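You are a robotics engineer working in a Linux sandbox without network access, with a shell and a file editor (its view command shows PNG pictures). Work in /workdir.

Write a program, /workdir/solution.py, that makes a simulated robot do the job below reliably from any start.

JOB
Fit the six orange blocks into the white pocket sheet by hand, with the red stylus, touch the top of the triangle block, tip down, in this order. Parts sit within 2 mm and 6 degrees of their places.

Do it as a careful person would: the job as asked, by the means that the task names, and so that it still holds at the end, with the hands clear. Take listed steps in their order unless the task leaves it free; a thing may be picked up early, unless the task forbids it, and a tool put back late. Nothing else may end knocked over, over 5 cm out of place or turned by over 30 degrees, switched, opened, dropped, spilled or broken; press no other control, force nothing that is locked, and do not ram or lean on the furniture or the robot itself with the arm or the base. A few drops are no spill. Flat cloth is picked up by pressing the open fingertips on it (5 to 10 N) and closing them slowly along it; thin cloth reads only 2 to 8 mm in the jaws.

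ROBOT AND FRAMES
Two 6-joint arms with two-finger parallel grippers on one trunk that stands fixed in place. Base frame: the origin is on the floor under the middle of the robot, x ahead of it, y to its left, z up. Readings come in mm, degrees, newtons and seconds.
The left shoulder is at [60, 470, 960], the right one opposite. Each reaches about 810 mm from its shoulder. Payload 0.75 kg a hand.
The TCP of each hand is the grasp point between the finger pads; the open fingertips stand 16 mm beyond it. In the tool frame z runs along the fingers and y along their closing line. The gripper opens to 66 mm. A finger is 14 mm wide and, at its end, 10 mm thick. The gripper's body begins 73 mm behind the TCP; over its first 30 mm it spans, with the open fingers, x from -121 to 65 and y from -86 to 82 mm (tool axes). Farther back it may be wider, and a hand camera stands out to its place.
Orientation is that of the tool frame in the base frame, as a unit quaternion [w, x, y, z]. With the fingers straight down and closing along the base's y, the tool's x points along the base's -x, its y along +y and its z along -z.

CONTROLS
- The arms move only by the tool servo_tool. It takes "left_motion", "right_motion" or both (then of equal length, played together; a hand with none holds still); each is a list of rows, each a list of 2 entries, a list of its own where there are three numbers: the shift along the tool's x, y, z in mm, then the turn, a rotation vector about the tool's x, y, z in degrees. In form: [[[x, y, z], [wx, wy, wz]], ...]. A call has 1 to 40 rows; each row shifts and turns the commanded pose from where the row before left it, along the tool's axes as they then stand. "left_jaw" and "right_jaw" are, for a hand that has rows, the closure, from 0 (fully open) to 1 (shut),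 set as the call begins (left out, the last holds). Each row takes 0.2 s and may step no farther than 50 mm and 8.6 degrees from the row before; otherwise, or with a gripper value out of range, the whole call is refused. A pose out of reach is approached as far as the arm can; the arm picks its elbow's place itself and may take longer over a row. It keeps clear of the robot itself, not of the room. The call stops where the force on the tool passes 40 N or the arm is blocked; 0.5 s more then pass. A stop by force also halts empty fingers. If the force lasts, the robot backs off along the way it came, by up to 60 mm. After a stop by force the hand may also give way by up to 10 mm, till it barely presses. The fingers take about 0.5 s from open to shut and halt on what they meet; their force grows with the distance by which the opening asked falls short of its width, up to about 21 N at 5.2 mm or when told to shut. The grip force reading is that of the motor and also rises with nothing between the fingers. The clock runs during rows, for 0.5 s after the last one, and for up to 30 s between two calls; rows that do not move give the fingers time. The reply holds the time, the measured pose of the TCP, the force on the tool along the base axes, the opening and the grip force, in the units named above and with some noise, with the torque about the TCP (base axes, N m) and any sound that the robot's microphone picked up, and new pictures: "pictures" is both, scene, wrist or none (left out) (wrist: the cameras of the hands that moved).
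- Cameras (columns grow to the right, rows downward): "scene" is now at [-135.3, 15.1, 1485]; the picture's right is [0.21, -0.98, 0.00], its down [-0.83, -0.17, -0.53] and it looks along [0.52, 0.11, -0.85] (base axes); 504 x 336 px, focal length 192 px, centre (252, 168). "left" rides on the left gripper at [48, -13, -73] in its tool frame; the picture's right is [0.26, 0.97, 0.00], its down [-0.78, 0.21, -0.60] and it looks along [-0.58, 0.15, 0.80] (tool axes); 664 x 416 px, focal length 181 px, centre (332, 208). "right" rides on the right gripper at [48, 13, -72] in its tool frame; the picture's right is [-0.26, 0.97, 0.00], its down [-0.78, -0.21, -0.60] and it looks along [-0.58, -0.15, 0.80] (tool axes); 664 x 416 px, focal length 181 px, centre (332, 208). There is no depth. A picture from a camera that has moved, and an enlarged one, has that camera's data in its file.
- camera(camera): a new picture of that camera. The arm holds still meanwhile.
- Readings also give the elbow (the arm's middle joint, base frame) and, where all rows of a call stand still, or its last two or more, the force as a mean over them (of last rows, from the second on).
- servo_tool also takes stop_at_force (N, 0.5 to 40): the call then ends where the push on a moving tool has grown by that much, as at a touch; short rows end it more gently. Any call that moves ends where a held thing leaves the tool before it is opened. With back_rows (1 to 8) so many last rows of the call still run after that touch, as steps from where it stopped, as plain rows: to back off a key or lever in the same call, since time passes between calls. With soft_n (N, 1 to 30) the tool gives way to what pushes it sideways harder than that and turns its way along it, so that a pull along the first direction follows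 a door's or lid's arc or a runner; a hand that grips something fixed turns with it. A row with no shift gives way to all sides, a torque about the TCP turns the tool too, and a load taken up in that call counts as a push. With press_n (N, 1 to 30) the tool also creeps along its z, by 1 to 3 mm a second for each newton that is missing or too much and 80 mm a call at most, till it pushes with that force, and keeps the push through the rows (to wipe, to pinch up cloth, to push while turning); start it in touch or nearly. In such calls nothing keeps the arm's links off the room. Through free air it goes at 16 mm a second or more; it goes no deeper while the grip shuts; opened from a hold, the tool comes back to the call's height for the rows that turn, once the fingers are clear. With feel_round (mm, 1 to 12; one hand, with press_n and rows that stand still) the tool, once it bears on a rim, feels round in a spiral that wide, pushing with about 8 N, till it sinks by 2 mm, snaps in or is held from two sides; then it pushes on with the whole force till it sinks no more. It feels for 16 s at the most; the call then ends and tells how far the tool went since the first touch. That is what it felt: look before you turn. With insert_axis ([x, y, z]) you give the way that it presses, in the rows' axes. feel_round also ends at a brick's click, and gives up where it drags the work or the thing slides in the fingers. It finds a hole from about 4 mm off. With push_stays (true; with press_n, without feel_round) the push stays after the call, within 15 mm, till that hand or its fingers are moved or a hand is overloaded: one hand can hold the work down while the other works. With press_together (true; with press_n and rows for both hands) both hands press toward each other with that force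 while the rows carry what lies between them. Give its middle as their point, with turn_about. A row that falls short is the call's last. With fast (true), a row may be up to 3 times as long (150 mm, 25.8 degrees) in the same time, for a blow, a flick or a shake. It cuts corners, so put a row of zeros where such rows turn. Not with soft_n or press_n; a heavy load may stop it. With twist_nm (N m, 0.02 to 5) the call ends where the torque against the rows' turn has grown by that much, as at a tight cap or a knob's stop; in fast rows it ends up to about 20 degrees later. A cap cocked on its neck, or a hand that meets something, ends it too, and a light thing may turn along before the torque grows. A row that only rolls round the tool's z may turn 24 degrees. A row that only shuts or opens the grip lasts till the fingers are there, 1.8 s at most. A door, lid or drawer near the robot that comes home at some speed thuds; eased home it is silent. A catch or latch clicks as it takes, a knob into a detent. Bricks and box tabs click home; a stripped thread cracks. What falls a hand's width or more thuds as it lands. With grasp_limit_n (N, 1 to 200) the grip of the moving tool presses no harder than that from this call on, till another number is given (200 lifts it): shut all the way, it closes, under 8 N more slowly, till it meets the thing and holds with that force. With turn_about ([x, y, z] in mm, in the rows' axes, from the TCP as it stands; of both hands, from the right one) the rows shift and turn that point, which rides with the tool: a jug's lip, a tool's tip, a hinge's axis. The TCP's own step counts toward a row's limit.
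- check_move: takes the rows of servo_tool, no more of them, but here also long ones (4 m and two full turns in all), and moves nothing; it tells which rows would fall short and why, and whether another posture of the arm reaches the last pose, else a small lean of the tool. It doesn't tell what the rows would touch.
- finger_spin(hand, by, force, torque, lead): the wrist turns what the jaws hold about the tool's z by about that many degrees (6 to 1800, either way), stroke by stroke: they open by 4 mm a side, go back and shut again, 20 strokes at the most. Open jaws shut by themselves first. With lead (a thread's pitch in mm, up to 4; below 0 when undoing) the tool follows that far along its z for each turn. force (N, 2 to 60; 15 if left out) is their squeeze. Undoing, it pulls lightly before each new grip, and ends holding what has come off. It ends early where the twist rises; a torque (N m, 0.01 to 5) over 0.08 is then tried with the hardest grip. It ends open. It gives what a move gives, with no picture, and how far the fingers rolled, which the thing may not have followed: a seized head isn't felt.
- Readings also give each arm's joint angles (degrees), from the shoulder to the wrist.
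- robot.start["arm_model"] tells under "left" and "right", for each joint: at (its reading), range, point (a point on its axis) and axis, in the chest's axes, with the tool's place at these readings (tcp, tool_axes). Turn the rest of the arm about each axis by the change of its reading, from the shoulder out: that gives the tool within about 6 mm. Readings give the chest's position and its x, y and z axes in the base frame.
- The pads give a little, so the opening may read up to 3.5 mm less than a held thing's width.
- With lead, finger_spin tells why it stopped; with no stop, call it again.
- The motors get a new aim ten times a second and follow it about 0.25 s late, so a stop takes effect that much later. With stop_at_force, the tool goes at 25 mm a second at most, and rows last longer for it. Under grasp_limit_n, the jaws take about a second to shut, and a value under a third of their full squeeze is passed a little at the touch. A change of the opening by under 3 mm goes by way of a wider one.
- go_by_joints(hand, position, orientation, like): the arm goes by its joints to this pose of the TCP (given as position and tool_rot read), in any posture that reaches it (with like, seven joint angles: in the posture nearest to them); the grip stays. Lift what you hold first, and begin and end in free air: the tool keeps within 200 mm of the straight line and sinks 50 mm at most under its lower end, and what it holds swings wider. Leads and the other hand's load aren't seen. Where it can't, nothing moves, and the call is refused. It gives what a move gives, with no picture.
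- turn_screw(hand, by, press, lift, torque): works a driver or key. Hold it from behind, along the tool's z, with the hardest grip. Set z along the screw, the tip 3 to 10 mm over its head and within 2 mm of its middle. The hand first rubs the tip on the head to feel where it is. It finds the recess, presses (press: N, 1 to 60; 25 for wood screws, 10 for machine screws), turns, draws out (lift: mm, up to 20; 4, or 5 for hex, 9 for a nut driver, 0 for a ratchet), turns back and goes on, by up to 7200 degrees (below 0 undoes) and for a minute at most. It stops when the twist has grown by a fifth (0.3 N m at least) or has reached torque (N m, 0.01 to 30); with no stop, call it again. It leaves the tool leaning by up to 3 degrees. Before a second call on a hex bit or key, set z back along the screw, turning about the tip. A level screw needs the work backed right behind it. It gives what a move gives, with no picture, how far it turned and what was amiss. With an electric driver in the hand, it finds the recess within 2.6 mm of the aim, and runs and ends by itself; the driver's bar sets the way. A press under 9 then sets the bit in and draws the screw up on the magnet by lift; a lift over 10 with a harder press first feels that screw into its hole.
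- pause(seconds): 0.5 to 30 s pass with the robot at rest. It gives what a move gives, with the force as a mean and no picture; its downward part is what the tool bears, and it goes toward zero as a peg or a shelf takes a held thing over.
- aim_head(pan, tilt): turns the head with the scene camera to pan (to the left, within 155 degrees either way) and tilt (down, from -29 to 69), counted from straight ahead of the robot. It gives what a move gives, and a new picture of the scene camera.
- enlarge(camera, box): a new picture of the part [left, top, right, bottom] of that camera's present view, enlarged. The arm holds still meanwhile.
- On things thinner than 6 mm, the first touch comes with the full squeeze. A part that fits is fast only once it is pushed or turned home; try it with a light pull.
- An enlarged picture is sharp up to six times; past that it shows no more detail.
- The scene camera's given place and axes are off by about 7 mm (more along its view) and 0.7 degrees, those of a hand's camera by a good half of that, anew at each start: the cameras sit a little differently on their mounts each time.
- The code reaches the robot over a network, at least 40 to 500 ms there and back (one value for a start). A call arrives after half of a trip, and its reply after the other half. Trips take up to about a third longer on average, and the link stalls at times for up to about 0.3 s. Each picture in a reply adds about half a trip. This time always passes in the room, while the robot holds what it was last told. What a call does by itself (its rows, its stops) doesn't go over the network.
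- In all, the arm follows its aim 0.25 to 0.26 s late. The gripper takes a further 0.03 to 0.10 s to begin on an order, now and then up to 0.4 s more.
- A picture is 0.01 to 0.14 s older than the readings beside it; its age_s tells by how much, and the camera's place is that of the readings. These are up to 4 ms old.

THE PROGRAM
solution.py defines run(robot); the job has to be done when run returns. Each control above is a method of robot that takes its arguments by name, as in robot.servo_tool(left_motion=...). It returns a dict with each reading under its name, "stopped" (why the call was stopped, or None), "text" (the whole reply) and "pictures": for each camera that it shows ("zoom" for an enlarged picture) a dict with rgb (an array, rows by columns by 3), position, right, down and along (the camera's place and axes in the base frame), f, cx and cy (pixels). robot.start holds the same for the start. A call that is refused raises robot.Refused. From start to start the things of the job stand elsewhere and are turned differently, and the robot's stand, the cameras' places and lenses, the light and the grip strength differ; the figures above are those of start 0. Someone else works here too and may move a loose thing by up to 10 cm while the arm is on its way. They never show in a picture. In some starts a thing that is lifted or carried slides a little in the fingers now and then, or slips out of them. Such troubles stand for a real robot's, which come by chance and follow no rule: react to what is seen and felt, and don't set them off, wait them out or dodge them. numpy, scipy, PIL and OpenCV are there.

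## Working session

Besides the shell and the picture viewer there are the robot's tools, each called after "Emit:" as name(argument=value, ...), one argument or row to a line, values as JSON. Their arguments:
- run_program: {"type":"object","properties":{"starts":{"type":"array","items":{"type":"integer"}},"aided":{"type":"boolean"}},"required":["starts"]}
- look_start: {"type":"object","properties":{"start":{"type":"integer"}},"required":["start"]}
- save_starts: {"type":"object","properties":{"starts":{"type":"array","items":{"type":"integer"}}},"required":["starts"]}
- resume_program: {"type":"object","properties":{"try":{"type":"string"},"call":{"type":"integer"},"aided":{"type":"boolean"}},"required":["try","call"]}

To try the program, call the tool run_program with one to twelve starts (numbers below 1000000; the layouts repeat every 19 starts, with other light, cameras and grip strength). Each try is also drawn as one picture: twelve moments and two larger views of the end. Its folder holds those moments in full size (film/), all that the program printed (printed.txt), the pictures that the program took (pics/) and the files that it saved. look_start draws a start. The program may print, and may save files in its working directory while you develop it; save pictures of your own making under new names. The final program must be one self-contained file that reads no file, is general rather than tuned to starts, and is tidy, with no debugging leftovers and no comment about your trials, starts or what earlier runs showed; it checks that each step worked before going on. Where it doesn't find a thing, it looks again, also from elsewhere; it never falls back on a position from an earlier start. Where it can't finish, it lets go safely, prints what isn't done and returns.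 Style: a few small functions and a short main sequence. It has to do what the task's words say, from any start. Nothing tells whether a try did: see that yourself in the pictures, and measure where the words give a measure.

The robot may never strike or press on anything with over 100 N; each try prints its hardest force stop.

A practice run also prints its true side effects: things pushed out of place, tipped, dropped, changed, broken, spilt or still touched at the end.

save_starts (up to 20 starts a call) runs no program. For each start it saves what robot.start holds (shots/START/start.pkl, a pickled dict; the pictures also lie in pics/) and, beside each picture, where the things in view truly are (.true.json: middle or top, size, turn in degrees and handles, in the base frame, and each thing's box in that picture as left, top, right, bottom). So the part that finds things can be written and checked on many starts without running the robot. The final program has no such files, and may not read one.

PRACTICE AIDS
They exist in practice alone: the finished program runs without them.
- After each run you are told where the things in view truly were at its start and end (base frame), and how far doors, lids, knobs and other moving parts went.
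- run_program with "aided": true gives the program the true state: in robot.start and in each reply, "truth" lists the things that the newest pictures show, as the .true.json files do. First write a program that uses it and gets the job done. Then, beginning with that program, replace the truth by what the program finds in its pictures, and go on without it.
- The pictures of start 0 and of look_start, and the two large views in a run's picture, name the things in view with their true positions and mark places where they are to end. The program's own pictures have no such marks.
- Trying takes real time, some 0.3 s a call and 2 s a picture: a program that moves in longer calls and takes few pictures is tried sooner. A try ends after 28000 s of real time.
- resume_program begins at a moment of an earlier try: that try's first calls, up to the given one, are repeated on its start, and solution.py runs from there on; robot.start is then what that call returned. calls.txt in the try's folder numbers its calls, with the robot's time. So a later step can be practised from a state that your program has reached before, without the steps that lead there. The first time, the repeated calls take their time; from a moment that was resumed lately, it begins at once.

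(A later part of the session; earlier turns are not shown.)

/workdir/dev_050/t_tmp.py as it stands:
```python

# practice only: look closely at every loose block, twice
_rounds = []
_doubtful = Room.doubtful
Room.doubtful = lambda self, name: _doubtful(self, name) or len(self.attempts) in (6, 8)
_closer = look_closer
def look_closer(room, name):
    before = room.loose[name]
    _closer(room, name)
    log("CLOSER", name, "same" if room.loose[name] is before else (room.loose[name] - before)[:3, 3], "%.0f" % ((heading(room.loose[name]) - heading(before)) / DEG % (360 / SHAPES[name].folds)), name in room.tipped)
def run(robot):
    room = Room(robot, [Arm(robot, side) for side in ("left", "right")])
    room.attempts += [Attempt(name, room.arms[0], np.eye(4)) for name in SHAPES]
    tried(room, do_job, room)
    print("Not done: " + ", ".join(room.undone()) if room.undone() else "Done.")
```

```bash
cd /workdir; cat dev/p5_plan.py
```

```text
# ---------------------------------------------------------------- planning

# The gripper's rail, camera, bracket and wrist, as points in the tool frame.
BODY = np.vstack([lattice((-24, 24), (-80, 80), (-101, -73)),
                  lattice((-36, 36), (-42, 42), (-101, -73)),
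                  lattice((37, 65), (-27, 27), (-86, -60)),
                  lattice((-121, -51), (-26, 26), (-136, -80)),
                  lattice((-35, 35), (-35, 35), (-200, -115), 24)])
MARGINS = (0.5, 2, 3.5, 5, 8, 16)
GRIP_HEIGHT = POCKET_DEPTH + 3
# How high a block may stand that is on its side, or that is not made out.
TIPPED_HEIGHT = 45
# A block that stands on a side is set down leaning on one edge by so many degrees, to fall flat.
TOPPLING_SLANTS = (51, 47, 42)
# A hand that is tilted farther than this from the vertical does not see the sheet under it.
BLIND_TILT = 72 * DEG
# How many degrees the hand is tilted and turned askew, and how much higher than usual it grips.
EASY_LEANS = [(tilt, 0, 0) for tilt in range(-8, 33, 8)]
BOLD_LEANS = [(tilt, askew, higher) for tilt in range(-16, 49, 8) for askew in (0, -10, 10)
              for higher in (-4.5, 0, 2.5) if higher + abs(tilt) / 8 <= 5]
# The stages of planning: the leans, whether by a relay, and the cost that is low enough to stop at.
STAGES = [(EASY_LEANS, False, 6), (EASY_LEANS, True, 16), (BOLD_LEANS, False, 16), (BOLD_LEANS, True, np.inf)]

# A grasp: the tool's pose in the thing's frame, the thing's width in the jaws, and a cost.
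Grasp = namedtuple("Grasp", "arm pose width cost")
# A transfer: take the thing with this grasp and opening, and bring it to this pose.
# If it is relayed, the thing only waits there for another grasp.
Transfer = namedtuple("Transfer", "cost name grasp opening target relayed")
# An attempt that was made at a thing: with which arm, and the tool's pose at the grasp.
Attempt = namedtuple("Attempt", "name arm tool")


def finger_points(gap, spare=0):
    """Points that the fingers pass between this gap and one that is wider by the spare.
    They are 14 by 10 mm at their ends and widen farther back."""
    layers = []
    for back in (0, 4, 8, 13, 19, 26, 34, 44, 55, 70, 85):
        taper = min(back, 55)
        xs = np.linspace(min(-7, -3.5 - 0.36 * taper), 7 + 0.48 * taper, 4)
        ys = gap / 2 + np.linspace(0, spare / 2 + max(10, 4 + 0.43 * taper), 4)
        layers += itertools.product(xs, np.r_[ys, -ys], [16 - back])
    return np.array(layers)


def obstacles(room, without):
    """Everything to keep clear of: its pose, its outline and its height above the table."""
    things = [(np.eye(4), ROBOT_PLATE, ROBOT_PLATE_TOP - min(room.table, USUAL_TABLE_HEIGHT)),
              (room.sheet, SHEET, SHEET_HEIGHT), *((room.case, *part) for part in KEEP_OUT)]
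    things += [(frame(middle), arc(radius + 3, 12), TIPPED_HEIGHT)
               for middle, radius in room.strays if room.vacant(middle)]
    if room.tray is not None:
        things += [(room.tray, TRAY, TRAY_FLOOR)] + [(room.tray, side, TRAY_RIM) for side in TRAY_SIDES]
    if room.stand is not None:
        things.append((room.stand, arc(STAND_RADIUS + 1, 12), STAND_FLOOR))
        things.append((room.stand, arc(TUBE_RADIUS + 1, 12), STAND_FLOOR + TUBE_HEIGHT))
        if without != "stylus":
            things.append((room.stand, arc(BORE_RADIUS + 2, 12), STAND_FLOOR + STYLUS_LENGTH))
    for name, pose in room.blocks().items():
        outline, height = SHAPES[name].outline, BLOCK_HEIGHT
        if name in room.tipped:
            outline, height = rectangle(50, BLOCK_HEIGHT), TIPPED_HEIGHT
        if name != without:
            things.append((pose, outline, pose[2, 3] + height - room.table))
    return things


class Ground:
    """Height maps of the obstacles, one for each margin by which they are widened."""

    def __init__(self, room, without=None, tallest=255):
        self.origin, self.attempts = np.array([0, -700, room.table]), room.attempts
        self.lift = 55 if without == "stylus" else 25
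        self.maps = {margin: np.zeros((1400, 1000), np.uint8) for margin in MARGINS}
        things = [thing for thing in obstacles(room, without) if thing[2] <= tallest]
        for pose, outline, height in sorted(things, key=lambda thing: thing[2]):
            for margin, heights in self.maps.items():
                corners = carry(pose, at_height(grown(outline, margin), 0)) - self.origin
                cv2.fillConvexPoly(heights, np.int32(corners[:, :2].round()), round(height))

    def headroom(self, poses, points, margin):
        """For each pose, the least height of these points above what is under them."""
        x, y, z = np.moveaxis(poses[:, :3, :3] @ points.T + (poses[:, :3, 3] - self.origin)[..., None], 1, 0)
        return (z - self.maps[margin][np.int32(y + 0.5).clip(0, 1399), np.int32(x + 0.5).clip(0, 999)]).min(1)

    def resting(self, stylus):
        """The pose of a stylus that lies at about this one, as low as the ground lets it."""
        x, y, _ = stylus[:3, 2]
        base = flat(*carry(stylus, [0, 0, STYLUS_LENGTH / 2]), np.arctan2(y, x))
        poses = np.array([base @ about_y(slope * DEG) @ LYING for slope in range(-20, 21)])
        heights = self.headroom(poses, lattice((0, 0), (0, 0), (0, STYLUS_LENGTH), 2), 0.5)
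        return raised(poses[heights.argmax()], STYLUS_WIDTH / 2 - heights.max())

    def repeats(self, grasp, pose):
        """A cost for grasps like those tried at the same place before, so that others get their turn."""
        gaps = [twist(inv(tool) @ pose @ grasp.pose) for _, arm, tool in self.attempts if arm is grasp.arm]
        return 3 * sum(norm(gap[:3]) < 10 and norm(gap[3:]) < 12 * DEG for gap in gaps)

    def costs(self, grasp, poses, spare):
        """How awkward a grasp is on a thing at these poses; infinite out of reach or in a clash."""
        tools, arm = np.reshape(poses, (-1, 4, 4)) @ grasp.pose, grasp.arm
        costs = np.full(len(tools), np.inf)
        fine = arm.reaches(tools) & arm.reaches(raised(tools, self.lift))
        if fine.any():
            tools, fingers = tools[fine], finger_points(grasp.width, spare)
            clashes = np.array([self.headroom(tools, fingers, margin) < 0.7 for margin in MARGINS[:4]])
            _, _, elbow, _, bend, spin = arm.posture(tools).T / DEG
            awkward = ((35 - elbow).clip(0) / 8) ** 2 + ((28 - bend).clip(0) / 8) ** 2 + abs(spin) / 200
            blocked = clashes[0] | (self.headroom(tools, BODY, 8) < 8)
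            costs[fine] = np.where(blocked, np.inf, grasp.cost + awkward + 1.5 * clashes.sum(0))
        return costs


def block_grasps(name, arms, leans):
    """Grasps along each grip line, with the hand tilted about that line."""
    shape, grasps = SHAPES[name], []
    lines = [(angle, 0) for angle in shape.firm_grips] + [(angle, 6) for angle in shape.corner_grips]
    for (angle, cost), flip in itertools.product(lines, (-90, 90)):
        turn = flat(0, 0, 0, (angle + flip) * DEG)
        x, y, _ = carry(inv(turn), at_height(shape.outline, 0)).T
        contacts = x[y > y.max() - 0.1], x[y < y.min() + 0.1]
        middle = (max(map(min, contacts)) + min(map(max, contacts))) / 2
        for arm, (tilt, askew, higher) in itertools.product(arms, leans):
            height = GRIP_HEIGHT + higher + 7 * abs(np.sin(tilt * DEG))
            tips = flat(middle, (y.max() + y.min()) / 2, height, askew * DEG)
            pose = turn @ tips @ pointing(tilt * DEG) @ frame(-PAD_END)
            grasps.append(Grasp(arm, pose, np.ptp(y), cost + higher + (tilt / 16) ** 2 + abs(askew) / 2))
    return grasps


def stylus_holds(standing):
    """Tilt to the stylus's axis, height along it, how far the fingertips pass the axis, and a cost."""
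    if standing:
        return [(tilt, height, 8, ((tilt - 36) / 24) ** 2)
                for tilt in range(24, 77, 4) for height in range(48, 85, 12)]
    return [(tilt, height, min(4, (low - 7 * abs(np.cos(tilt * DEG))) / np.sin(tilt * DEG)),
             ((tilt - 72) / 24) ** 2 + 5.2 - low)
            for tilt in range(54, 127, 8) for height in range(24, 85, 12) for low in (5.2, 2.7)]


def stylus_grasps(room, ground):
    """Each hold twice: from the side that is easiest now, and from above as the stylus lies."""
    spins, grasps = turned(np.eye(4), 60), []
    for arm, (tilt, height, depth, cost) in itertools.product(room.arms, stylus_holds(upright(room.stylus))):
        pose = frame((0, 0, height)) @ pointing(tilt * DEG) @ frame([0, 0, depth] - PAD_END)
        grasp = Grasp(arm, pose, STYLUS_WIDTH, cost + abs(height - 64) / 30)
        spin = spins[ground.costs(grasp, room.stylus @ spins, 7).argmin()]
        grasps += [grasp, grasp._replace(pose=spin @ pose)]
    return grasps


def taking(ground, grasp, pose):
    """The cost of taking a thing with this grasp, and the opening to do it with."""
    cost, spare = min((ground.costs(grasp, pose, 14)[0], 14), (ground.costs(grasp, pose, 7)[0] + 2, 7))
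    return cost + ground.repeats(grasp, pose), grasp.width + spare


def easiest(ground, grasp, poses, extra=0):
    """The least cost of setting a thing down at one of these poses, and that pose."""
    costs = ground.costs(grasp, poses, 10) + extra
    return costs.min(), poses[costs.argmin()]


def finishing(room, ground, name, grasp):
    """The cost of doing with a held thing what the job asks, and the pose to bring it to."""
    if name != "stylus":
        return easiest(ground, grasp, turned(room.pocket(name), SHAPES[name].folds))
    tops, slants = turned(raised(room.pocket("triangle"), BLOCK_HEIGHT), 60), np.array([0, 12, -12])
    tops = np.vstack([tops @ frame(turn=slant * DEG * grasp.pose[:3, 1]) for slant in slants])
    blind = (tops @ grasp.pose)[:, 2, 2] > -np.cos(BLIND_TILT)
    cost, target = easiest(ground, grasp, tops, np.where(blind, np.inf, np.repeat(abs(slants) / 2, 60)))
    return cost + easiest(ground, grasp, turned(room.stand, 60))[0], target


def turned(pose, count):
    return np.array([pose @ flat(0, 0, 0, 2 * np.pi * k / count) for k in range(count)])


def free_spots(room, ground, outline):
    """Poses on the sheet's margins, beside it and on the tray where there is room for this outline."""
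    spots = [room.sheet @ flat(x, y, 0) for x in (-35, 35) for y in (-78, 78)]
    spots += [room.sheet @ flat(-175, y, -SHEET_HEIGHT) for y in (-30, 30)]
    if room.tray is not None:
        spots += [room.tray @ frame(point) for point in lattice((-64, 64), (-39, 39), (TRAY_FLOOR,) * 2, 40)]
    spots = np.vstack([turned(spot, 18) for spot in spots])
    return spots[ground.headroom(spots, around(at_height(outline, 0), 4)[0], 8) > -2]


def cheapest(options):
    return min((option for option in options if option and option.cost < np.inf),
               key=lambda option: option.cost, default=None)


def onward_costs(room, ground, name, grasps, spots):
    """For each spot, the cost of letting a thing wait there and finishing with a second grasp.
    Where no such grasp will do, it may still be handed on once more."""
    finals = np.array([finishing(room, ground, name, grasp)[0] for grasp in grasps])
    costs = np.min([final + ground.costs(grasp, spots, 14).clip(0, 30)
                    for final, grasp in zip(finals, grasps) if final <= finals.min() + 4], axis=0)
    earlier = sum(attempt.name == name for attempt in room.attempts)
    return costs + norm((spots - room.sheet)[:, :2, 3], axis=1) / 500 + 4 * (1 + earlier)


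def transfers(room, name, leans, relayed):
    """Ways to finish with a thing, or to bring it to a spot from where a second grasp can do that."""
    ground, pose = Ground(room, name), room.loose.get(name, room.stylus)
    grasps = stylus_grasps(room, ground) if name == "stylus" else block_grasps(name, room.arms, leans)
    if relayed:
        spots = (free_spots(room, ground, rectangle(STYLUS_LENGTH, 40)) @ LYING if name == "stylus"
                 else free_spots(room, ground, SHAPES[name].outline))
        if not len(spots):
            return
        onward = onward_costs(room, ground, name, grasps, spots)
        if name == "stylus":
            spots, onward = np.vstack([turned(spot, 20) for spot in spots]), np.repeat(onward, 20)
    for grasp in grasps:
        cost, opening = taking(ground, grasp, pose)
        if cost < np.inf:
            rest, target = (easiest(ground, grasp, spots, onward) if relayed
                            else finishing(room, ground, name, grasp))
            yield Transfer(cost + rest, name, grasp, opening, target, relayed)


def topplings(room, name):
    """Ways to take a block that stands on a side by its faces, and to topple it at a low free spot."""
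    ground, corners = Ground(room, name), room.corners(name)
    top = corners[corners[:, 2] > corners[:, 2].max() - 1].mean(0)
    spots = free_spots(room, ground, rectangle(48, 60))
    for arm, flip, tilt in itertools.product(room.arms, (0, np.pi), range(-16, 41, 8)):
        pose = flat(*top - [0, 0, 7], flip) @ pointing(tilt * DEG) @ frame(-PAD_END)
        grasp = Grasp(arm, pose, BLOCK_HEIGHT, (tilt / 16) ** 2)
        cost, opening = taking(ground, grasp, room.loose[name])
        for slant in TOPPLING_SLANTS if cost < np.inf and len(spots) else ():
            leaning = frame((0, 15, 4), (slant * DEG, 0, 0)) @ flat(0, BLOCK_HEIGHT / 2, 0)
            rest, target = easiest(ground, grasp, spots @ leaning, spots[:, 2, 3] - room.table)
            yield Transfer(cost + rest + TOPPLING_SLANTS[0] - slant, name, grasp, opening, target, True)


def plan(room):
    """The easiest next transfer; relays and bold grasps are weighed only while nothing is easy."""
    names, stages = [name for name in room.loose if name not in room.tipped], STAGES
    best = cheapest(option for name in room.tipped for option in topplings(room, name))
    if len(room.seated) == len(SHAPES) and room.stylus is not None:
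        names, stages = ["stylus"], STAGES[:1 if upright(room.stylus) else 2]
    for leans, relayed, enough in stages:
        options = [option for name in names for option in transfers(room, name, leans, relayed)]
        best = cheapest(options + [best])
        if best and best.cost < enough:
            break
    if best is None:
        raise Trouble("nothing that is left can be seen and reached")
    return best
```

```bash
cd /workdir; cat dev/p6_skills.py; cat dev/harness.py
```

```text
# ---------------------------------------------------------------- moving and looking

def travel(arm, goal, ground):
    """Rise, cross and sink to a pose, going no higher than it takes to clear everything."""
    last = arm.posture(goal)
    way = np.array([arm.tool(between(arm.joints, last, share)) for share in np.linspace(0, 1, 60)])
    lack = 11 - ground.headroom(way, np.vstack([BODY, finger_points(arm.gap), arm.load]), 16)
    level = (way[:, 2, 3] + lack)[lack > 0].max(initial=0)
    for pose in (arm.tool(), goal):
        if pose[2, 3] < level - 1:
            arm.move(raised(pose, level - pose[2, 3]))
    arm.move(goal)


def parking(arm):
    return frame(arm.shoulder + [250, 0, 70]) @ pointing(0)


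def park(room, arm):
    travel(arm, parking(arm), Ground(room))
    arm.anchor()


def viewpoint(room, arm, place, height, turn):
    """A pose in reach from which the hand's camera sees a place on the table."""
    way = (place - arm.shoulder)[:2]
    x, y = arm.shoulder[:2] + way * min(1 - 60 / norm(way), 590 / norm(way))
    return flat(x, y, room.table + height, np.arctan2(way[1], way[0]) + turn * DEG) @ pointing(15 * DEG)


def see_fingertips(arm):
    """Find where the camera sits on the hand, from the fingertips before a light ground."""
    view = arm.look(carry(arm.tool(), FINGER_TIP + at_height(rectangle(60, arm.gap + 50), -10)))
    view.hidden[:] = 0
    model = fingers_model(arm.gap)
    guesses = [inv(arm.eye()) @ frame(FINGER_TIP + [0, 0, z]) for z in range(-12, 13, 2)]
    starts = [seen for _, seen in scan(view, relief(view, 25), model, guesses, 14, 0.5)[:2]]
    return arm.calibrate(view, model, lambda errors: inv(arm.eye(errors)) @ frame(FINGER_TIP), starts, 0.5)


def see_sheet(room, arm, span=15):
    """Correct the arm's errors by the sheet, which is searched for within the span."""
    view = arm.look(carry(room.sheet, at_height(grown(SHEET, 5 + span / 2), 0)))
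    view.hide_colour(np.minimum(view.orange, view.red))
    guesses = [inv(view.pose) @ room.sheet @ flat(0, 0, z * span / 4, yaw * DEG)
               for yaw in np.arange(-span / 5, span / 5 + 1, 1.5) for z in (-1, 0, 1)]
    starts = [None] + [seen for _, seen in scan(view, relief(view, 10), sheet_sketch, guesses, span, 2.0)[:2]]

    def seen_with(errors):
        return inv(arm.tool(errors=errors) @ arm.eye(errors)) @ room.sheet
    return arm.calibrate(view, sheet_model, seen_with, starts, 0.65)


def see_block(room, arm, name, pose, span):
    """Where a block that is expected near this pose lies, by the hand's camera."""
    view = arm.look(ball(raised(pose, 9)[:3, 3], 32 + span))
    guesses = [pose @ flat(0, 0, z * span / 3, yaw * DEG) for yaw in range(-12, 13, 4) for z in range(3)]
    share, found = match(view, view.orange, room.corners(name), guesses, span)
    log("  see %s %.2f" % (name, share), (found - pose)[:3, 3], twist(inv(pose) @ found)[3:] / DEG)  #D
    draw(view, solid(room.corners(name)), inv(view.pose) @ found, "blk")  #D
    if share < 0.6:
        raise Trouble(f"the {name} block is not where it was seen")
    return found


def see_stand(arm, pose, span):
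    """Where the stand is, by the hand's camera; if that does not make it out, the expected pose."""
    view = arm.look(np.vstack([ball(pose[:3, 3], 40 + span), ball(arm.tool()[:3, 3], 5)]))
    view.hide_colour(view.red)
    share, found = search(view, view.light, stand_model, pose, span, signed=False)
    log("  see stand %.2f" % share, (found - pose)[:3, 3])  #D
    draw(view, stand_model, inv(view.pose) @ found, "stand")  #D
    return found if share > 0.55 else pose


def see_stylus(arm, pose, span):
    """Where the stylus stands or lies, by the hand's camera."""
    view = arm.look(np.vstack([ball(end, 15 + span) for end in carry(pose, [(0, 0, 10), (0, 0, 95)])]))
    share, found = search(view, view.red, solid(stylus_corners(upright(pose))), pose, span)
    log("  see stylus %.2f" % share, (found - pose)[:3, 3], twist(inv(pose) @ found)[3:] / DEG)  #D
    draw(view, solid(stylus_corners(upright(pose))), inv(view.pose) @ found, "sty")  #D
    if share < 0.45:
        raise Trouble("the stylus is not where it was seen")
    return found


def see_held(room, arm, name):
    """Find the thing between the fingers anew, since it may have slid."""
    corners = room.corners(name)
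    view = arm.look(np.vstack([ball(point, 12) for point in carry(arm.tool() @ arm.held(), corners)]))
    for other, pose in room.blocks().items():
        if name not in (other, "stylus"):
            view.hide(pose, room.corners(other))
    image = view.red if name == "stylus" else view.orange
    starts = [inv(view.pose) @ raised(view.pose @ arm.in_view, -slide) for slide in (0, 4, 8)]
    best = fit_solid(view, image, corners, starts, (8, 40))
    log("  held %s %.2f gap %.1f" % (name, best.share, arm.gap), twist(inv(arm.in_view) @ best.seen) / [1, 1, 1, DEG, DEG, DEG])  #D
    draw(view, solid(corners), best.seen, "held")  #D
    if best.share < 0.55 or arm.gap < 6:
        raise Trouble(f"the {name} is not in the fingers")
    arm.hold(arm.eye() @ best.seen, corners)


def learn_errors(room, arm):
    """Learn the errors of the arm and of its camera's mount."""
    arm.grip(44)
    fingertips = sheets = 0
    for height, turn in ((170, 0), (150, 25), (150, -25), (190, 10), (140, -10)):
        travel(arm, viewpoint(room, arm, room.sheet[:3, 3], height, turn), Ground(room))
        fingertips += see_fingertips(arm)
        sheets += see_sheet(room, arm, 60)
        if min(fingertips, sheets) >= 2:
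            break
    park(room, arm)
    log("errors", arm.errors[:6] / DEG, arm.errors[6:12], arm.errors[12:] / DEG)  #D
    if not (fingertips and sheets):
        raise Trouble(f"the {arm.side} hand's camera does not make out its fingers and the sheet")


def look_out(room, place, height):
    """Search round a place with the camera of the nearer hand."""
    log("LOOKOUT", place)  #D
    arm = min(room.arms, key=lambda arm: norm(arm.shoulder - place))
    arm.grip(FULL_GAP)
    travel(arm, viewpoint(room, arm, place, height, 0), Ground(room))
    see_sheet(room, arm, 30)
    room.find_things(arm, arm.look())
    park(room, arm)


def look_closer(room, name):
    """From the head, a block may look alike in two stances; a hand's camera tells them apart."""
    loose, tipped = dict(room.loose), dict(room.tipped)
    room.tipped.pop(name, None)
    tried(room, look_out, room, room.loose.pop(name)[:3, 3], 150)
    if name in room.missing():
        room.loose, room.tipped = loose, tipped


def look_round(room):
    """Survey the table with the head; look with the hands for what that does not show well."""
    room.survey()
    for name in list(filter(room.doubtful, room.loose)):
        look_closer(room, name)
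    if room.stylus is not None and not upright(room.stylus):
        middle, room.stylus = carry(room.stylus, [0, 0, STYLUS_LENGTH / 2]), None
        tried(room, look_out, room, middle, 150)
    for y in (-100, 100, -350, 350):
        if not room.all_seen():
            tried(room, look_out, room, np.array([400, y, room.table]), 220)


# ---------------------------------------------------------------- handling

def close_on(arm, grasp, pose, corners):
    """Sink from just above a thing and grip it."""
    goal = pose @ grasp.pose
    arm.sink(goal)
    above = (arm.tool() - goal)[2, 3]
    log("  sunk", (arm.tool() - goal)[:3, 3])  #D
    if above > 2:
        arm.sink(raised(goal, 0.5 - above))
        log("  sunk", (arm.tool() - goal)[:3, 3])  #D
    elif above < -2:
        arm.settle(goal, 1.5)
        log("  sunk", (arm.tool() - goal)[:3, 3])  #D
    if (arm.tool() - goal)[2, 3] > 3.5:
        raise Trouble("the fingers landed on something")
    arm.grip(0)
    log("  gripped gap %.1f of %.1f" % (arm.gap, grasp.width), (arm.tool() - goal)[:3, 3])  #D
    if not -6 < arm.gap - grasp.width < 1.5:
        raise Trouble("the fingers did not close as planned")
    arm.hold(inv(arm.tool()) @ pose, corners)
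    arm.origin = arm.joints, arm.held()


def origin(arm):
    """The pose that the held thing was taken from."""
    joints, held = arm.origin
    return arm.tool(joints) @ held


def let_go(arm, grasp):
    arm.grip(max(arm.gap + 4, grasp.width + 10))
    arm.hold(None)
    arm.move(raised(arm.tool(), 30), 10)


def bring(room, arm, name, target, height):
    travel(arm, raised(target, height) @ inv(arm.held()), Ground(room, name))


def hover(room, arm, name, target, height, within):
    """Hold the thing just over its place, by where it now lies in the fingers."""
    see_held(room, arm, name)
    arm.settle(raised(target, height) @ inv(arm.held()), within)


def hover_on_sheet(room, arm, name, target, height, within):
    if not (see_sheet(room, arm) or see_sheet(room, arm, 30)):
        raise Trouble("the sheet is not where it was seen")
    hover(room, arm, name, target, height, within)


def press(arm, target, depth):
    """Aim the held thing so far below its place; give how high above that place it comes to rest."""
    arm.sink(raised(target, -depth) @ inv(arm.held()))
    log("  pressed", depth, twist(inv(target) @ arm.tool() @ arm.held()) / [1, 1, 1, DEG, DEG, DEG])  #D
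    return (arm.tool() @ arm.held() - target)[2, 3]


def take_block(room, transfer):
    name, grasp = transfer.name, transfer.grasp
    arm, pose = grasp.arm, room.loose[name]
    arm.grip(transfer.opening)
    travel(arm, raised(pose @ grasp.pose, 35), Ground(room))
    for span, within in ((18, 4), (5, 2)):
        pose = see_block(room, arm, name, pose, span)
        arm.settle(raised(pose @ grasp.pose, 14), within)
    close_on(arm, grasp, pose, room.corners(name))
    see_held(room, arm, name)


def insert(room, arm, name, target):
    """Press the block into its pocket; where it stays on the rim, lift it and aim anew.
    From the second try on it need only be well inside the chamfer: once free, it slips in."""
    bring(room, arm, name, target, 28)
    hover_on_sheet(room, arm, name, target, POCKET_DEPTH + 6, 3)
    for low_enough in (3, 4.2, 4.2, 4.5, 4.5, 4.5):
        hover_on_sheet(room, arm, name, target, POCKET_DEPTH + 3.5, 1.0)
        if press(arm, target, 2.5) < low_enough:
            return
        arm.move(raised(target, POCKET_DEPTH + 7) @ inv(arm.held()), 5)
    raise Trouble(f"the {name} block does not go into its pocket")


def take_stylus(room, transfer):
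    grasp, arm, pose = transfer.grasp, transfer.grasp.arm, room.stylus
    arm.grip(transfer.opening)
    travel(arm, raised(pose @ grasp.pose, 60), Ground(room))
    for span, height, within in ((18, 50, 3), (5, 12, 1.5)):
        pose = see_stylus(arm, pose, span)
        arm.settle(raised(pose @ grasp.pose, height), within)
    close_on(arm, grasp, pose, stylus_corners())
    arm.move(raised(arm.tool(), TUBE_HEIGHT + 18), 5)
    see_held(room, arm, "stylus")
    # Unless it slid, its place in the fingers tells best where it stood.
    joints, gripped = arm.origin
    if norm((arm.held() - gripped)[:3, 3]) < 5:
        arm.origin = joints, arm.held()


def touch(room, arm, target):
    """Set the tip of the stylus on the triangle block: the arm stays behind its aim once it is there."""
    bring(room, arm, "stylus", target, 25)
    hover_on_sheet(room, arm, "stylus", target, 8, 2.5)
    for depth in (7, 10, 13):
        if press(arm, target, depth) + depth > 5:
            room.robot.pause(seconds=1)
            return
    raise Trouble("the stylus met nothing")


def put_back(room, arm, pose):
    """Set the stylus into the bore of its stand; where it stays on the rim, lift it and aim anew."""
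    bring(room, arm, "stylus", pose, TUBE_HEIGHT + 25)
    pose = see_stand(arm, pose, 8)
    hover(room, arm, "stylus", pose, TUBE_HEIGHT + 14, 2.5)
    for shift in [(0, 0), *arc(4, 6)]:
        target = see_stand(arm, flat(*shift, 0) @ pose, 4)
        hover(room, arm, "stylus", target, TUBE_HEIGHT + 6, 1.5)
        if press(arm, raised(target, TUBE_HEIGHT - 12), 0) < 6 and press(arm, target, 2) < 15:
            return
        arm.move(raised(target, TUBE_HEIGHT + 14) @ inv(arm.held()), 5)
    raise Trouble("the stylus does not go into its stand")


def use_stylus(room, grasp, target):
    if not room.touched:
        touch(room, grasp.arm, target)
        room.touched = True
    grasp = grasp._replace(pose=inv(grasp.arm.held()))
    _, home = easiest(Ground(room, "stylus"), grasp, turned(room.stand, 60))
    put_back(room, grasp.arm, origin(grasp.arm) if upright(room.stylus) else home)


def set_down(room, arm, name, target):
    bring(room, arm, name, target, 28)
    see_sheet(room, arm)
    hover(room, arm, name, target, 8, 2.5)
    press(arm, target, 3)


def topple(arm, target):
    """Set a leaning block's edge on the ground, open, and draw away to the side where it falls."""
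    press(arm, target, 8)
    arm.grip(BLOCK_HEIGHT + 5)
    arm.hold(None)
    arm.move(frame(target[:3, 2] * [50, 50, 10]) @ arm.tool(), 3)


def carry_out(room, transfer):
    name, arm, target = transfer.name, transfer.grasp.arm, transfer.target
    (take_stylus if name == "stylus" else take_block)(room, transfer)
    if transfer.relayed:
        set_down(room, arm, name, target)
    elif name == "stylus":
        use_stylus(room, transfer.grasp, target)
    else:
        insert(room, arm, name, target)
    if name in room.tipped:
        topple(arm, target)
    if name != "stylus":
        room.loose[name] = target


def take_back(room, arm, name):
    """Set a thing that is still in the fingers down where it was taken from."""
    if len(arm.load) and arm.gap > 6:
        clear = TUBE_HEIGHT + 15 if name == "stylus" else 15
        bring(room, arm, name, origin(arm), clear + 10)
        arm.settle(raised(origin(arm), clear) @ inv(arm.held()), 2)
        press(arm, origin(arm), 1)


def tried(room, action, *arguments):
    """Whether a step went through; if not, say why."""
    try:
        action(*arguments)
    except (Trouble, room.robot.Refused, ValueError, cv2.error) as trouble:
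        log("TROUBLE", trouble)  #D
        print("Trouble:", trouble)
        return False
    return True


# ---------------------------------------------------------------- the job

MOST_ATTEMPTS = 30


def get_ready(room):
    for arm in room.arms:
        arm.anchor()
        arm.move(parking(arm))
    room.survey()
    for arm in room.arms:
        learn_errors(room, arm)


def next_step(room):
    """Move the next block or, once all sit, use the stylus; end with the hand empty and parked."""
    transfer = plan(room)
    arm, pose = transfer.grasp.arm, room.loose.get(transfer.name, room.stylus)
    log("  from", pose[:3, 3], pose[:3, 2], transfer.grasp.pose[:3, 3])  #D
    log("PLAN", transfer.name, arm.side, "cost %.1f tilt %.0f" % (transfer.cost, np.arccos(-transfer.grasp.pose[2, 2]) / DEG), transfer.target[:3, 3], "relay" * transfer.relayed, "lean %.0f" % (lean(transfer.target) / DEG))  #D
    room.attempts.append(Attempt(transfer.name, arm, pose @ transfer.grasp.pose))
    if not tried(room, carry_out, room, transfer):
        tried(room, take_back, room, arm, transfer.name)
    tried(room, let_go, arm, transfer.grasp)
    if not tried(room, park, room, arm):
        park(room, arm)


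def do_job(room):
    get_ready(room)
    look_round(room)
    while room.undone() and len(room.attempts) < MOST_ATTEMPTS:
        next_step(room)
        look_round(room)


def run(robot):
    room = Room(robot, [Arm(robot, side) for side in ("left", "right")])
    tried(room, do_job, room)
    print("Not done: " + ", ".join(room.undone()) if room.undone() else "Done.")
# development only: logging, recording and drawing
import pickle as _pk, time as _time, os as _os
np.set_printoptions(precision=2, suppress=True, linewidth=200)
_calls = []
DRAW = False
def log(*a):
    if DRAW: print("[%d]" % len(_calls), *a)
    else:
        with open("log.txt", "a") as f: print("[%d]" % len(_calls), *a, file=f)
def draw(view, model, seen, tag):
    if not DRAW: return
    _pk.dump((len(_calls), seen, view.pose, view.hidden), open("/workdir/tmp/draw/%03d_%s.pkl" % (len(_calls), tag), "wb"))
    im = np.uint8(np.clip(np.exp(view.light / 130) - 60, 0, 255))
    im = np.dstack([im, im, np.uint8(np.clip(im - view.orange * .5 - view.red, 0, 255))])
    im[view.hidden > 0, 0] = np.maximum(im[view.hidden > 0, 0], 90)
    im = cv2.resize(im, None, fx=2, fy=2, interpolation=cv2.INTER_CUBIC)
    for u in view.pixels(seen, model(seen)[0]).clip(-999, 9999): cv2.circle(im, tuple(np.int32((u * 2 + .5) * 8)), 10, (0, 255, 0), -1, cv2.LINE_AA, 3)
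    cv2.imwrite("/workdir/tmp/draw/%03d_%s.png" % (len(_calls), tag), im)
class _Recorder:
    def __init__(s, robot):
        s._r = robot; s.start = robot.start; s.Refused = robot.Refused; s.truth = None
        if s.start["time_s"] > 1 and not getattr(robot, "replay", False) is True:
            base = _pk.load(open("/workdir/shots/93/start.pkl", "rb"))
            s.start = {"arm_model": base["arm_model"], **s.start, **robot.pause(seconds=0.5)}
            s.start["pictures"] = {c: robot.camera(camera=c)["pictures"][c] for c in ("scene", "left", "right")}
        global _start; _start = s.start
    def __getattr__(s, name):
        def call(**k):
            r = getattr(s._r, name)(**k)
            if r.get("truth"): s.truth = r["truth"]
            rec = dict(r); rec["pictures"] = {c: {**p, "rgb": cv2.imencode(".png", p["rgb"])[1]} for c, p in r.get("pictures", {}).items()}
            _calls.append((name, k, rec))
            if r.get("stopped"): log("STOPPED", r["stopped"])
            return r
        return call
_run = run
def run(robot):
    t = _time.time()
    try: _run(_Recorder(robot))
    finally:
        print("real time %.0f s, calls %d, pictures %d" % (_time.time() - t, len(_calls), sum(len(c[2]["pictures"]) for c in _calls)))
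        if not getattr(robot, "replay", False) is True: _pk.dump((_start, _calls), open("calls.pkl", "wb"))
```

```bash
cd /workdir; ls runs | tail -30; grep -n "PLAN\|TROUBLE\|semicircle\|gripped" runs/051_start4/log.txt | cut -c1-170 | head -120
```

```text
042_start84
042_start85
042_start86
042_start87
042_start88
042_start89
042_start90
042_start93
042_start94
043_start93
045_start93
046_start10
046_start12
046_start17
046_start5
047_start10
047_start12
047_start17
047_start5
048_start12
048_start17
049_start1
049_start16
050_start17
050_start7
050_start9
051_start1
051_start16
051_start4
051_start7
6:[9]   semicircle 0.98 [ 226.81 -106.83  754.25] yaw -86.8 lean 0.1  next 0.55
11:[10] survey: sheet [353.04 105.19 767.89] -89.88 seated [] loose ['diamond', 'pentagon', 'semicircle', 'square', 'trapezoid', 'triangle']
28:[33]   semicircle 0.97 [ 226.67 -106.76  754.39] yaw -86.4 lean 0.1  next 0.55
31:[34] survey: sheet [353.12 105.21 767.89] -89.87 seated [] loose ['diamond', 'pentagon', 'semicircle', 'square', 'trapezoid', 'triangle']
33:[34] PLAN pentagon right cost 0.2 tilt 0 [317.28  35.13 761.89]  lean 0
39:[42]   gripped gap 36.9 of 38.0 [-1.75  0.46  0.17]
58:[65]   semicircle 0.98 [ 226.78 -106.76  754.35] yaw -86.7 lean 0.1  next 0.53
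61:[66] survey: sheet [353.05 105.19 767.89] -89.89 seated ['pentagon'] loose ['diamond', 'semicircle', 'square', 'trapezoid', 'triangle']
63:[66] PLAN trapezoid right cost 1.6 tilt 8 [317.05 105.12 761.89]  lean 0
69:[74]   gripped gap 39.5 of 40.9 [0.11 0.59 0.41]
89:[98]   semicircle 0.95 [ 226.78 -106.76  754.39] yaw -86.7 lean 0.1  next 0.41
92:[99] survey: sheet [353.15 106.97 767.89] -90.19 seated ['pentagon', 'trapezoid'] loose ['diamond', 'semicircle', 'square', 'triangle']
94:[99] PLAN semicircle right cost 4.2 tilt 8 [388.92  36.85 761.89]  lean 0
95:[103]   see semicircle 1.00 [-1.03  0.4  -0.67] [-0.07  0.03 -0.74]
97:[105]   see semicircle 0.93 [-0.28  0.09  0.19] [ 0.02  0.06 -0.16]
100:[108]   gripped gap 20.6 of 22.0 [-0.09 -0.21 -0.29]
101:[109]   held semicircle 0.98 gap 20.6 [-2.36  0.02  1.06 -0.08  0.08  0.32]
103:[114]   held semicircle 0.97 gap 20.6 [ 0.33 -0.03  0.2  -0.06  0.04  0.23]
106:[117]   held semicircle 1.00 gap 20.6 [ 0.16 -0.07  0.15 -0.07  0.02 -0.1 ]
113:[127]   sits? semicircle found 1.00 dent -1.44 bulge 3.36
116:[128]     stance semicircle 0.29 flat 0.21
117:[128]     stance semicircle 0.49 flat 0.21
118:[129]     stance semicircle 0.35 flat 0.65
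119:[129]     stance semicircle 0.54 flat 0.65
120:[130]     stance semicircle 0.37 flat 0.46
121:[130]     stance semicircle 0.40 flat 0.46
122:[130]     stance semicircle 0.25 flat 0.24
123:[130]     stance semicircle 0.25 flat 0.24
127:[130]   semicircle 0.65 [388.17  39.35 767.75] yaw -123.2 lean 0.0  next 0.42
129:[131] survey: sheet [353.1  107.06 767.89] -90.22 seated ['pentagon', 'trapezoid'] loose ['diamond', 'semicircle', 'square', 'triangle']
131:[131] PLAN semicircle right cost 0.5 tilt 8 [388.83  36.92 761.89]  lean 0
132:[134]   see semicircle 0.56 [ 0.66  0.26 -0.08] [-0.06  0.    1.72]
133:[134] TROUBLE the semicircle block is not where it was seen
136:[140]   sits? semicircle found 1.00 dent -1.43 bulge 3.34
139:[141]     stance semicircle 0.27 flat 0.27
140:[141]     stance semicircle 0.47 flat 0.27
141:[142]     stance semicircle 0.33 flat 0.65
142:[142]     stance semicircle 0.54 flat 0.65
143:[143]     stance semicircle 0.37 flat 0.45
144:[143]     stance semicircle 0.42 flat 0.45
145:[143]     stance semicircle 0.24 flat 0.35
146:[143]     stance semicircle 0.25 flat 0.35
150:[143]   semicircle 0.65 [388.15  39.3  767.79] yaw -123.2 lean 0.0  next 0.42
152:[144] survey: sheet [353.1  107.06 767.89] -90.22 seated ['pentagon', 'trapezoid'] loose ['diamond', 'semicircle', 'square', 'triangle']
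155:[149]     stance semicircle 0.11 flat 0.86
156:[149]     stance semicircle 0.66 flat 0.86
157:[149]   semicircle 0.86 [388.48  39.69 763.09] yaw -122.2 lean 17.2  next 0
159:[151] PLAN semicircle left cost 0.7 tilt 0 [388.83  36.92 761.89]  lean 0
160:[154]   see semicircle 0.86 [-0.3  -1.29  1.99] [-13.47   0.61   0.71]
161:[154] TROUBLE the left arm does not reach there
164:[160]   sits? semicircle found 1.00 dent -1.43 bulge 3.31
167:[161]     stance semicircle 0.26 flat 0.24
168:[161]     stance semicircle 0.47 flat 0.24
169:[162]     stance semicircle 0.34 flat 0.65
170:[162]     stance semicircle 0.54 flat 0.65
171:[163]     stance semicircle 0.37 flat 0.45
172:[163]     stance semicircle 0.42 flat 0.45
173:[163]     stance semicircle 0.25 flat 0.37
174:[163]     stance semicircle 0.25 flat 0.37
178:[163]   semicircle 0.65 [388.16  39.31 767.79] yaw -123.2 lean 0.0  next 0.42
180:[164] survey: sheet [353.1  107.06 767.89] -90.22 seated ['pentagon', 'trapezoid'] loose ['diamond', 'semicircle', 'square', 'triangle']
183:[169]     stance semicircle 0.14 flat 0.90
184:[169]     stance semicircle 0.69 flat 0.90
185:[169]   semicircle 0.90 [388.47  39.43 762.89] yaw -122.5 lean 16.8  next 0
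187:[171] PLAN semicircle left cost 1.1 tilt 0 [388.83  36.92 761.89]  lean 0
188:[174]   see semicircle 0.43 [ 1.21 -0.49  1.7 ] [-0.01  0.01  1.25]
189:[174] TROUBLE the semicircle block is not where it was seen
192:[180]   sits? semicircle found 1.00 dent -1.43 bulge 3.31
195:[181]     stance semicircle 0.26 flat 0.22
196:[181]     stance semicircle 0.47 flat 0.22
197:[182]     stance semicircle 0.34 flat 0.66
198:[182]     stance semicircle 0.54 flat 0.66
199:[183]     stance semicircle 0.37 flat 0.45
200:[183]     stance semicircle 0.42 flat 0.45
201:[183]     stance semicircle 0.27 flat 0.32
202:[183]     stance semicircle 0.25 flat 0.32
206:[183]   semicircle 0.66 [388.15  39.31 767.8 ] yaw -123.3 lean 0.0  next 0.42
208:[184] survey: sheet [353.1  107.06 767.89] -90.22 seated ['pentagon', 'trapezoid'] loose ['diamond', 'semicircle', 'square', 'triangle']
211:[189]     stance semicircle 0.10 flat 0.87
212:[189]     stance semicircle 0.70 flat 0.87
213:[189]   semicircle 0.87 [388.54  39.42 762.93] yaw -122.2 lean 16.7  next 0
215:[191] PLAN semicircle left cost 2.9 tilt 16 [388.83  36.92 761.89]  lean 0
216:[194]   see semicircle 0.82 [-0.83 -1.    1.29] [-14.34   0.4    0.43]
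218:[196]   see semicircle 0.90 [-0.08  0.66  0.45] [-2.2  1.8  0.6]
223:[200] TROUBLE the fingers landed on something
226:[206]   sits? semicircle found 0.98 dent -1.88 bulge 3.61
229:[207]     stance semicircle 0.26 flat 0.26
230:[207]     stance semicircle 0.47 flat 0.26
231:[208]     stance semicircle 0.36 flat 0.64
232:[208]     stance semicircle 0.52 flat 0.64
233:[209]     stance semicircle 0.37 flat 0.45
234:[209]     stance semicircle 0.42 flat 0.45
235:[209]     stance semicircle 0.25 flat 0.35
236:[209]     stance semicircle 0.25 flat 0.35
240:[209]   semicircle 0.64 [390.02  37.16 767.71] yaw -124.3 lean 0.0  next 0.41
242:[210] survey: sheet [355.13 104.65 767.89] -90.40 seated ['pentagon', 'trapezoid'] loose ['diamond', 'semicircle', 'square', 'triangle']
245:[215]     stance semicircle 0.14 flat 0.87
246:[215]     stance semicircle 0.66 flat 0.87
247:[215]   semicircle 0.87 [390.3   37.29 763.04] yaw -124.0 lean 17.4  next 0
249:[217] PLAN semicircle left cost 3.3 tilt 16 [390.65  34.41 761.89]  lean 0
250:[220]   see semicircle 0.64 [-0.56  0.75  2.4 ] [-9.54  4.81  0.49]
251:[220] TROUBLE the left arm does not reach there
254:[226]   sits? semicircle found 0.98 dent -1.79 bulge 3.55
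257:[227]     stance semicircle 0.26 flat 0.28
258:[227]     stance semicircle 0.50 flat 0.28
259:[228]     stance semicircle 0.36 flat 0.74
260:[228]     stance semicircle 0.52 flat 0.74
261:[229]     stance semicircle 0.37 flat 0.45
262:[229]     stance semicircle 0.42 flat 0.45
263:[229]     stance semicircle 0.25 flat 0.24
264:[229]     stance semicircle 0.25 flat 0.24
268:[229]   semicircle 0.74 [389.14  37.19 767.96] yaw -123.5 lean 5.7  next 0.42
270:[230] survey: sheet [355.13 104.66 767.89] -90.40 seated ['pentagon', 'trapezoid'] loose ['diamond', 'semicircle', 'square', 'triangle']
273:[235]     stance semicircle 0.13 flat 0.83
274:[235]     stance semicircle 0.68 flat 0.83
275:[235]   semicircle 0.83 [390.29  37.44 762.92] yaw -123.9 lean 17.3  next 0
277:[237] PLAN semicircle right cost 3.5 tilt 8 [390.65  34.41 761.89]  lean 0
278:[240]   see semicircle 0.53 [ 0.37 -0.13  4.35] [-0.08  0.01  0.72]
279:[240] TROUBLE the semicircle block is not where it was seen
282:[246]   sits? semicircle found 0.98 dent -1.82 bulge 3.60
```

```bash
cd /workdir; cat tmp/t2.py; cat tmp/k19.py; cat tmp/sub.py; cat dev/t_tmp.py; cat tmp/creep.py
```

```text
import pickle,time,json,sys
sys.path.insert(0,'/workdir');import solution as S;from solution import *
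S.log=lambda *a:None
def anchor(self):self.wanted=self.aim=self.joints
Arm.anchor=anchor
def truth(s):
    T={}
    for c in ['scene','left','right']:
        for t in json.load(open(f'/workdir/shots/{s}/pics/000_{c}.true.json'))['things']:T[t['name']]=t
    return T
def mkroom(s):
    class Rb:
        start=pickle.load(open(f'/workdir/shots/{s}/start.pkl','rb'))
    T=truth(s);rb=Rb();arms=[Arm(rb,h) for h in('left','right')];room=Room(rb,arms)
    room.case=room.sheet=flat(*T['pocket sheet']['centre'][:2],762,-np.pi/2)
    t=T.get('block tray',dict(centre=[307,-82],yaw=-88));room.tray=flat(*t['centre'][:2],750,t['yaw']*DEG)
    room.stylus=room.stand=flat(*T.get('red stylus',T.get('stylus stand'))['centre'][:2],758)
    room.loose={n:flat(*T[n+' block']['centre'][:2],T[n+' block']['foot_top_z'][0],T[n+' block']['yaw']*DEG) for n in SHAPES}
    return room
def play(room):
    out=[]
    for it in range(16):
        try:p=plan(room)
        except Trouble:out.append('STUCK '+' '.join(room.loose));break
        out.append('%s:%s%d%s(%.0f)'%(p.name[:3],p.grasp.arm.side[0],round(np.arccos(-p.grasp.pose[2,2])/DEG),'>' if p.relayed else '',p.cost))
        room.attempts.append(Attempt(p.name,p.grasp.arm,room.loose.get(p.name,room.stylus)@p.grasp.pose))
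        if p.name=='stylus':
            if not p.relayed:break
            room.stylus=p.target
        elif p.relayed:room.loose[p.name]=p.target
        else:room.seated.add(p.name);del room.loose[p.name]
    return out
if __name__=='__main__':
  for s in map(int,sys.argv[1:]):
    room=mkroom(s);t0=time.time();mn=min(p[0,3] for p in room.loose.values())
    print(s,'sx %d min %d'%(room.sheet[0,3],mn),' '.join(play(room)),'%.0fs'%(time.time()-t0),flush=True)
from t2 import *
import glob,re,os
out=[]
S.log=lambda *a:out.append(' '.join(map(str,a)))
for f in sorted(glob.glob('/workdir/runs/*/log.txt')):
    d=os.path.dirname(f)
    if not os.path.exists(d+'/calls.pkl'):continue
    L=open(f).read().split('\n');seen=set();calls=None
    for l in L:
        m=re.match(r'\[(\d+)\]   (\w+) (\d\.\d\d) \[(.*)\] yaw \S+ lean (\S+) (TIPPED)?',l)
        if not m or float(m[5])<9 or m[6] or int(m[1])<40:continue
        key=(m[2],tuple((np.array(m[4].split(),float)/8).round()))
        if key in seen:continue
        seen.add(key)
        try:
            if calls is None:start,calls=pickle.load(open(d+'/calls.pkl','rb'))
        except Exception as e:break
        i=int(m[1])-1
        while calls[i][0]=='enlarge':i-=1
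        if calls[i][0]!='aim_head':continue
        room=mkroom(0);room.sheet=room.case=room.tray=room.stand=room.stylus=None
        class Rb:
            def get(s):
                r=dict(calls[s.i][2]);s.i+=1
                if not r['pictures']:raise Trouble('end')
                r['pictures']={c:{**p,'rgb':cv2.imdecode(p['rgb'],1)} for c,p in r['pictures'].items()};return r
            def aim_head(s,**k):return s.get()
            def enlarge(s,**k):return s.get()
        rb=room.robot=Rb();rb.start=start;rb.i=i;room.attempts=[Attempt(m[2],None,np.eye(4))];out.clear()
        try:room.survey()
        except (Trouble,KeyError) as t:pass
        st=sorted([o for o in out if 'stance '+m[2] in o],key=lambda o:o.split()[2])[-1:]
        print(os.path.basename(d),m[1],m[2],m[3],'lean',m[5],'->',[o[:12+len(m[2])]+o[o.index('yaw'):] for o in out if o.startswith('  '+m[2])],st,flush=True)
def sub(f,a,b):
    import glob
    f=glob.glob('/workdir/dev/%s*'%f)[0];s=open(f).read();assert s.count(a)==1,(f,a,s.count(a));open(f,'w').write(s.replace(a,b))

# practice only: grip low, so that the fingertips come to rest on the sheet
GRIP_HEIGHT -= 2.2
import sys,re,glob,numpy as np
for d in sorted(glob.glob('/workdir/runs/%s*'%sys.argv[1])):
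    last=None;plan='';out='';pr=[]
    for l in open(d+'/log.txt'):
        if 'PLAN' in l:w=l.split();plan=w[2][:4]+w[3][0]+w[7];pr=[];n0=w[0]
        m=re.search(r'pressed (\S+) \[ *(\S+) +(\S+) +(\S+)',l)
        if m:pr.append('%.1f'%float(m[4]))
        m=re.search(r'survey: sheet \[ *(\S+) +(\S+)',l)
        if m:
            p=np.array([float(m[1]),float(m[2])])
            if last is not None and np.linalg.norm(p-last)>1.5: out+=' %s%s(%.1f %.1f)<%s>'%(n0,plan,*(p-last),' '.join(pr))
            last=p
    if out:print(d[-11:],out)
```

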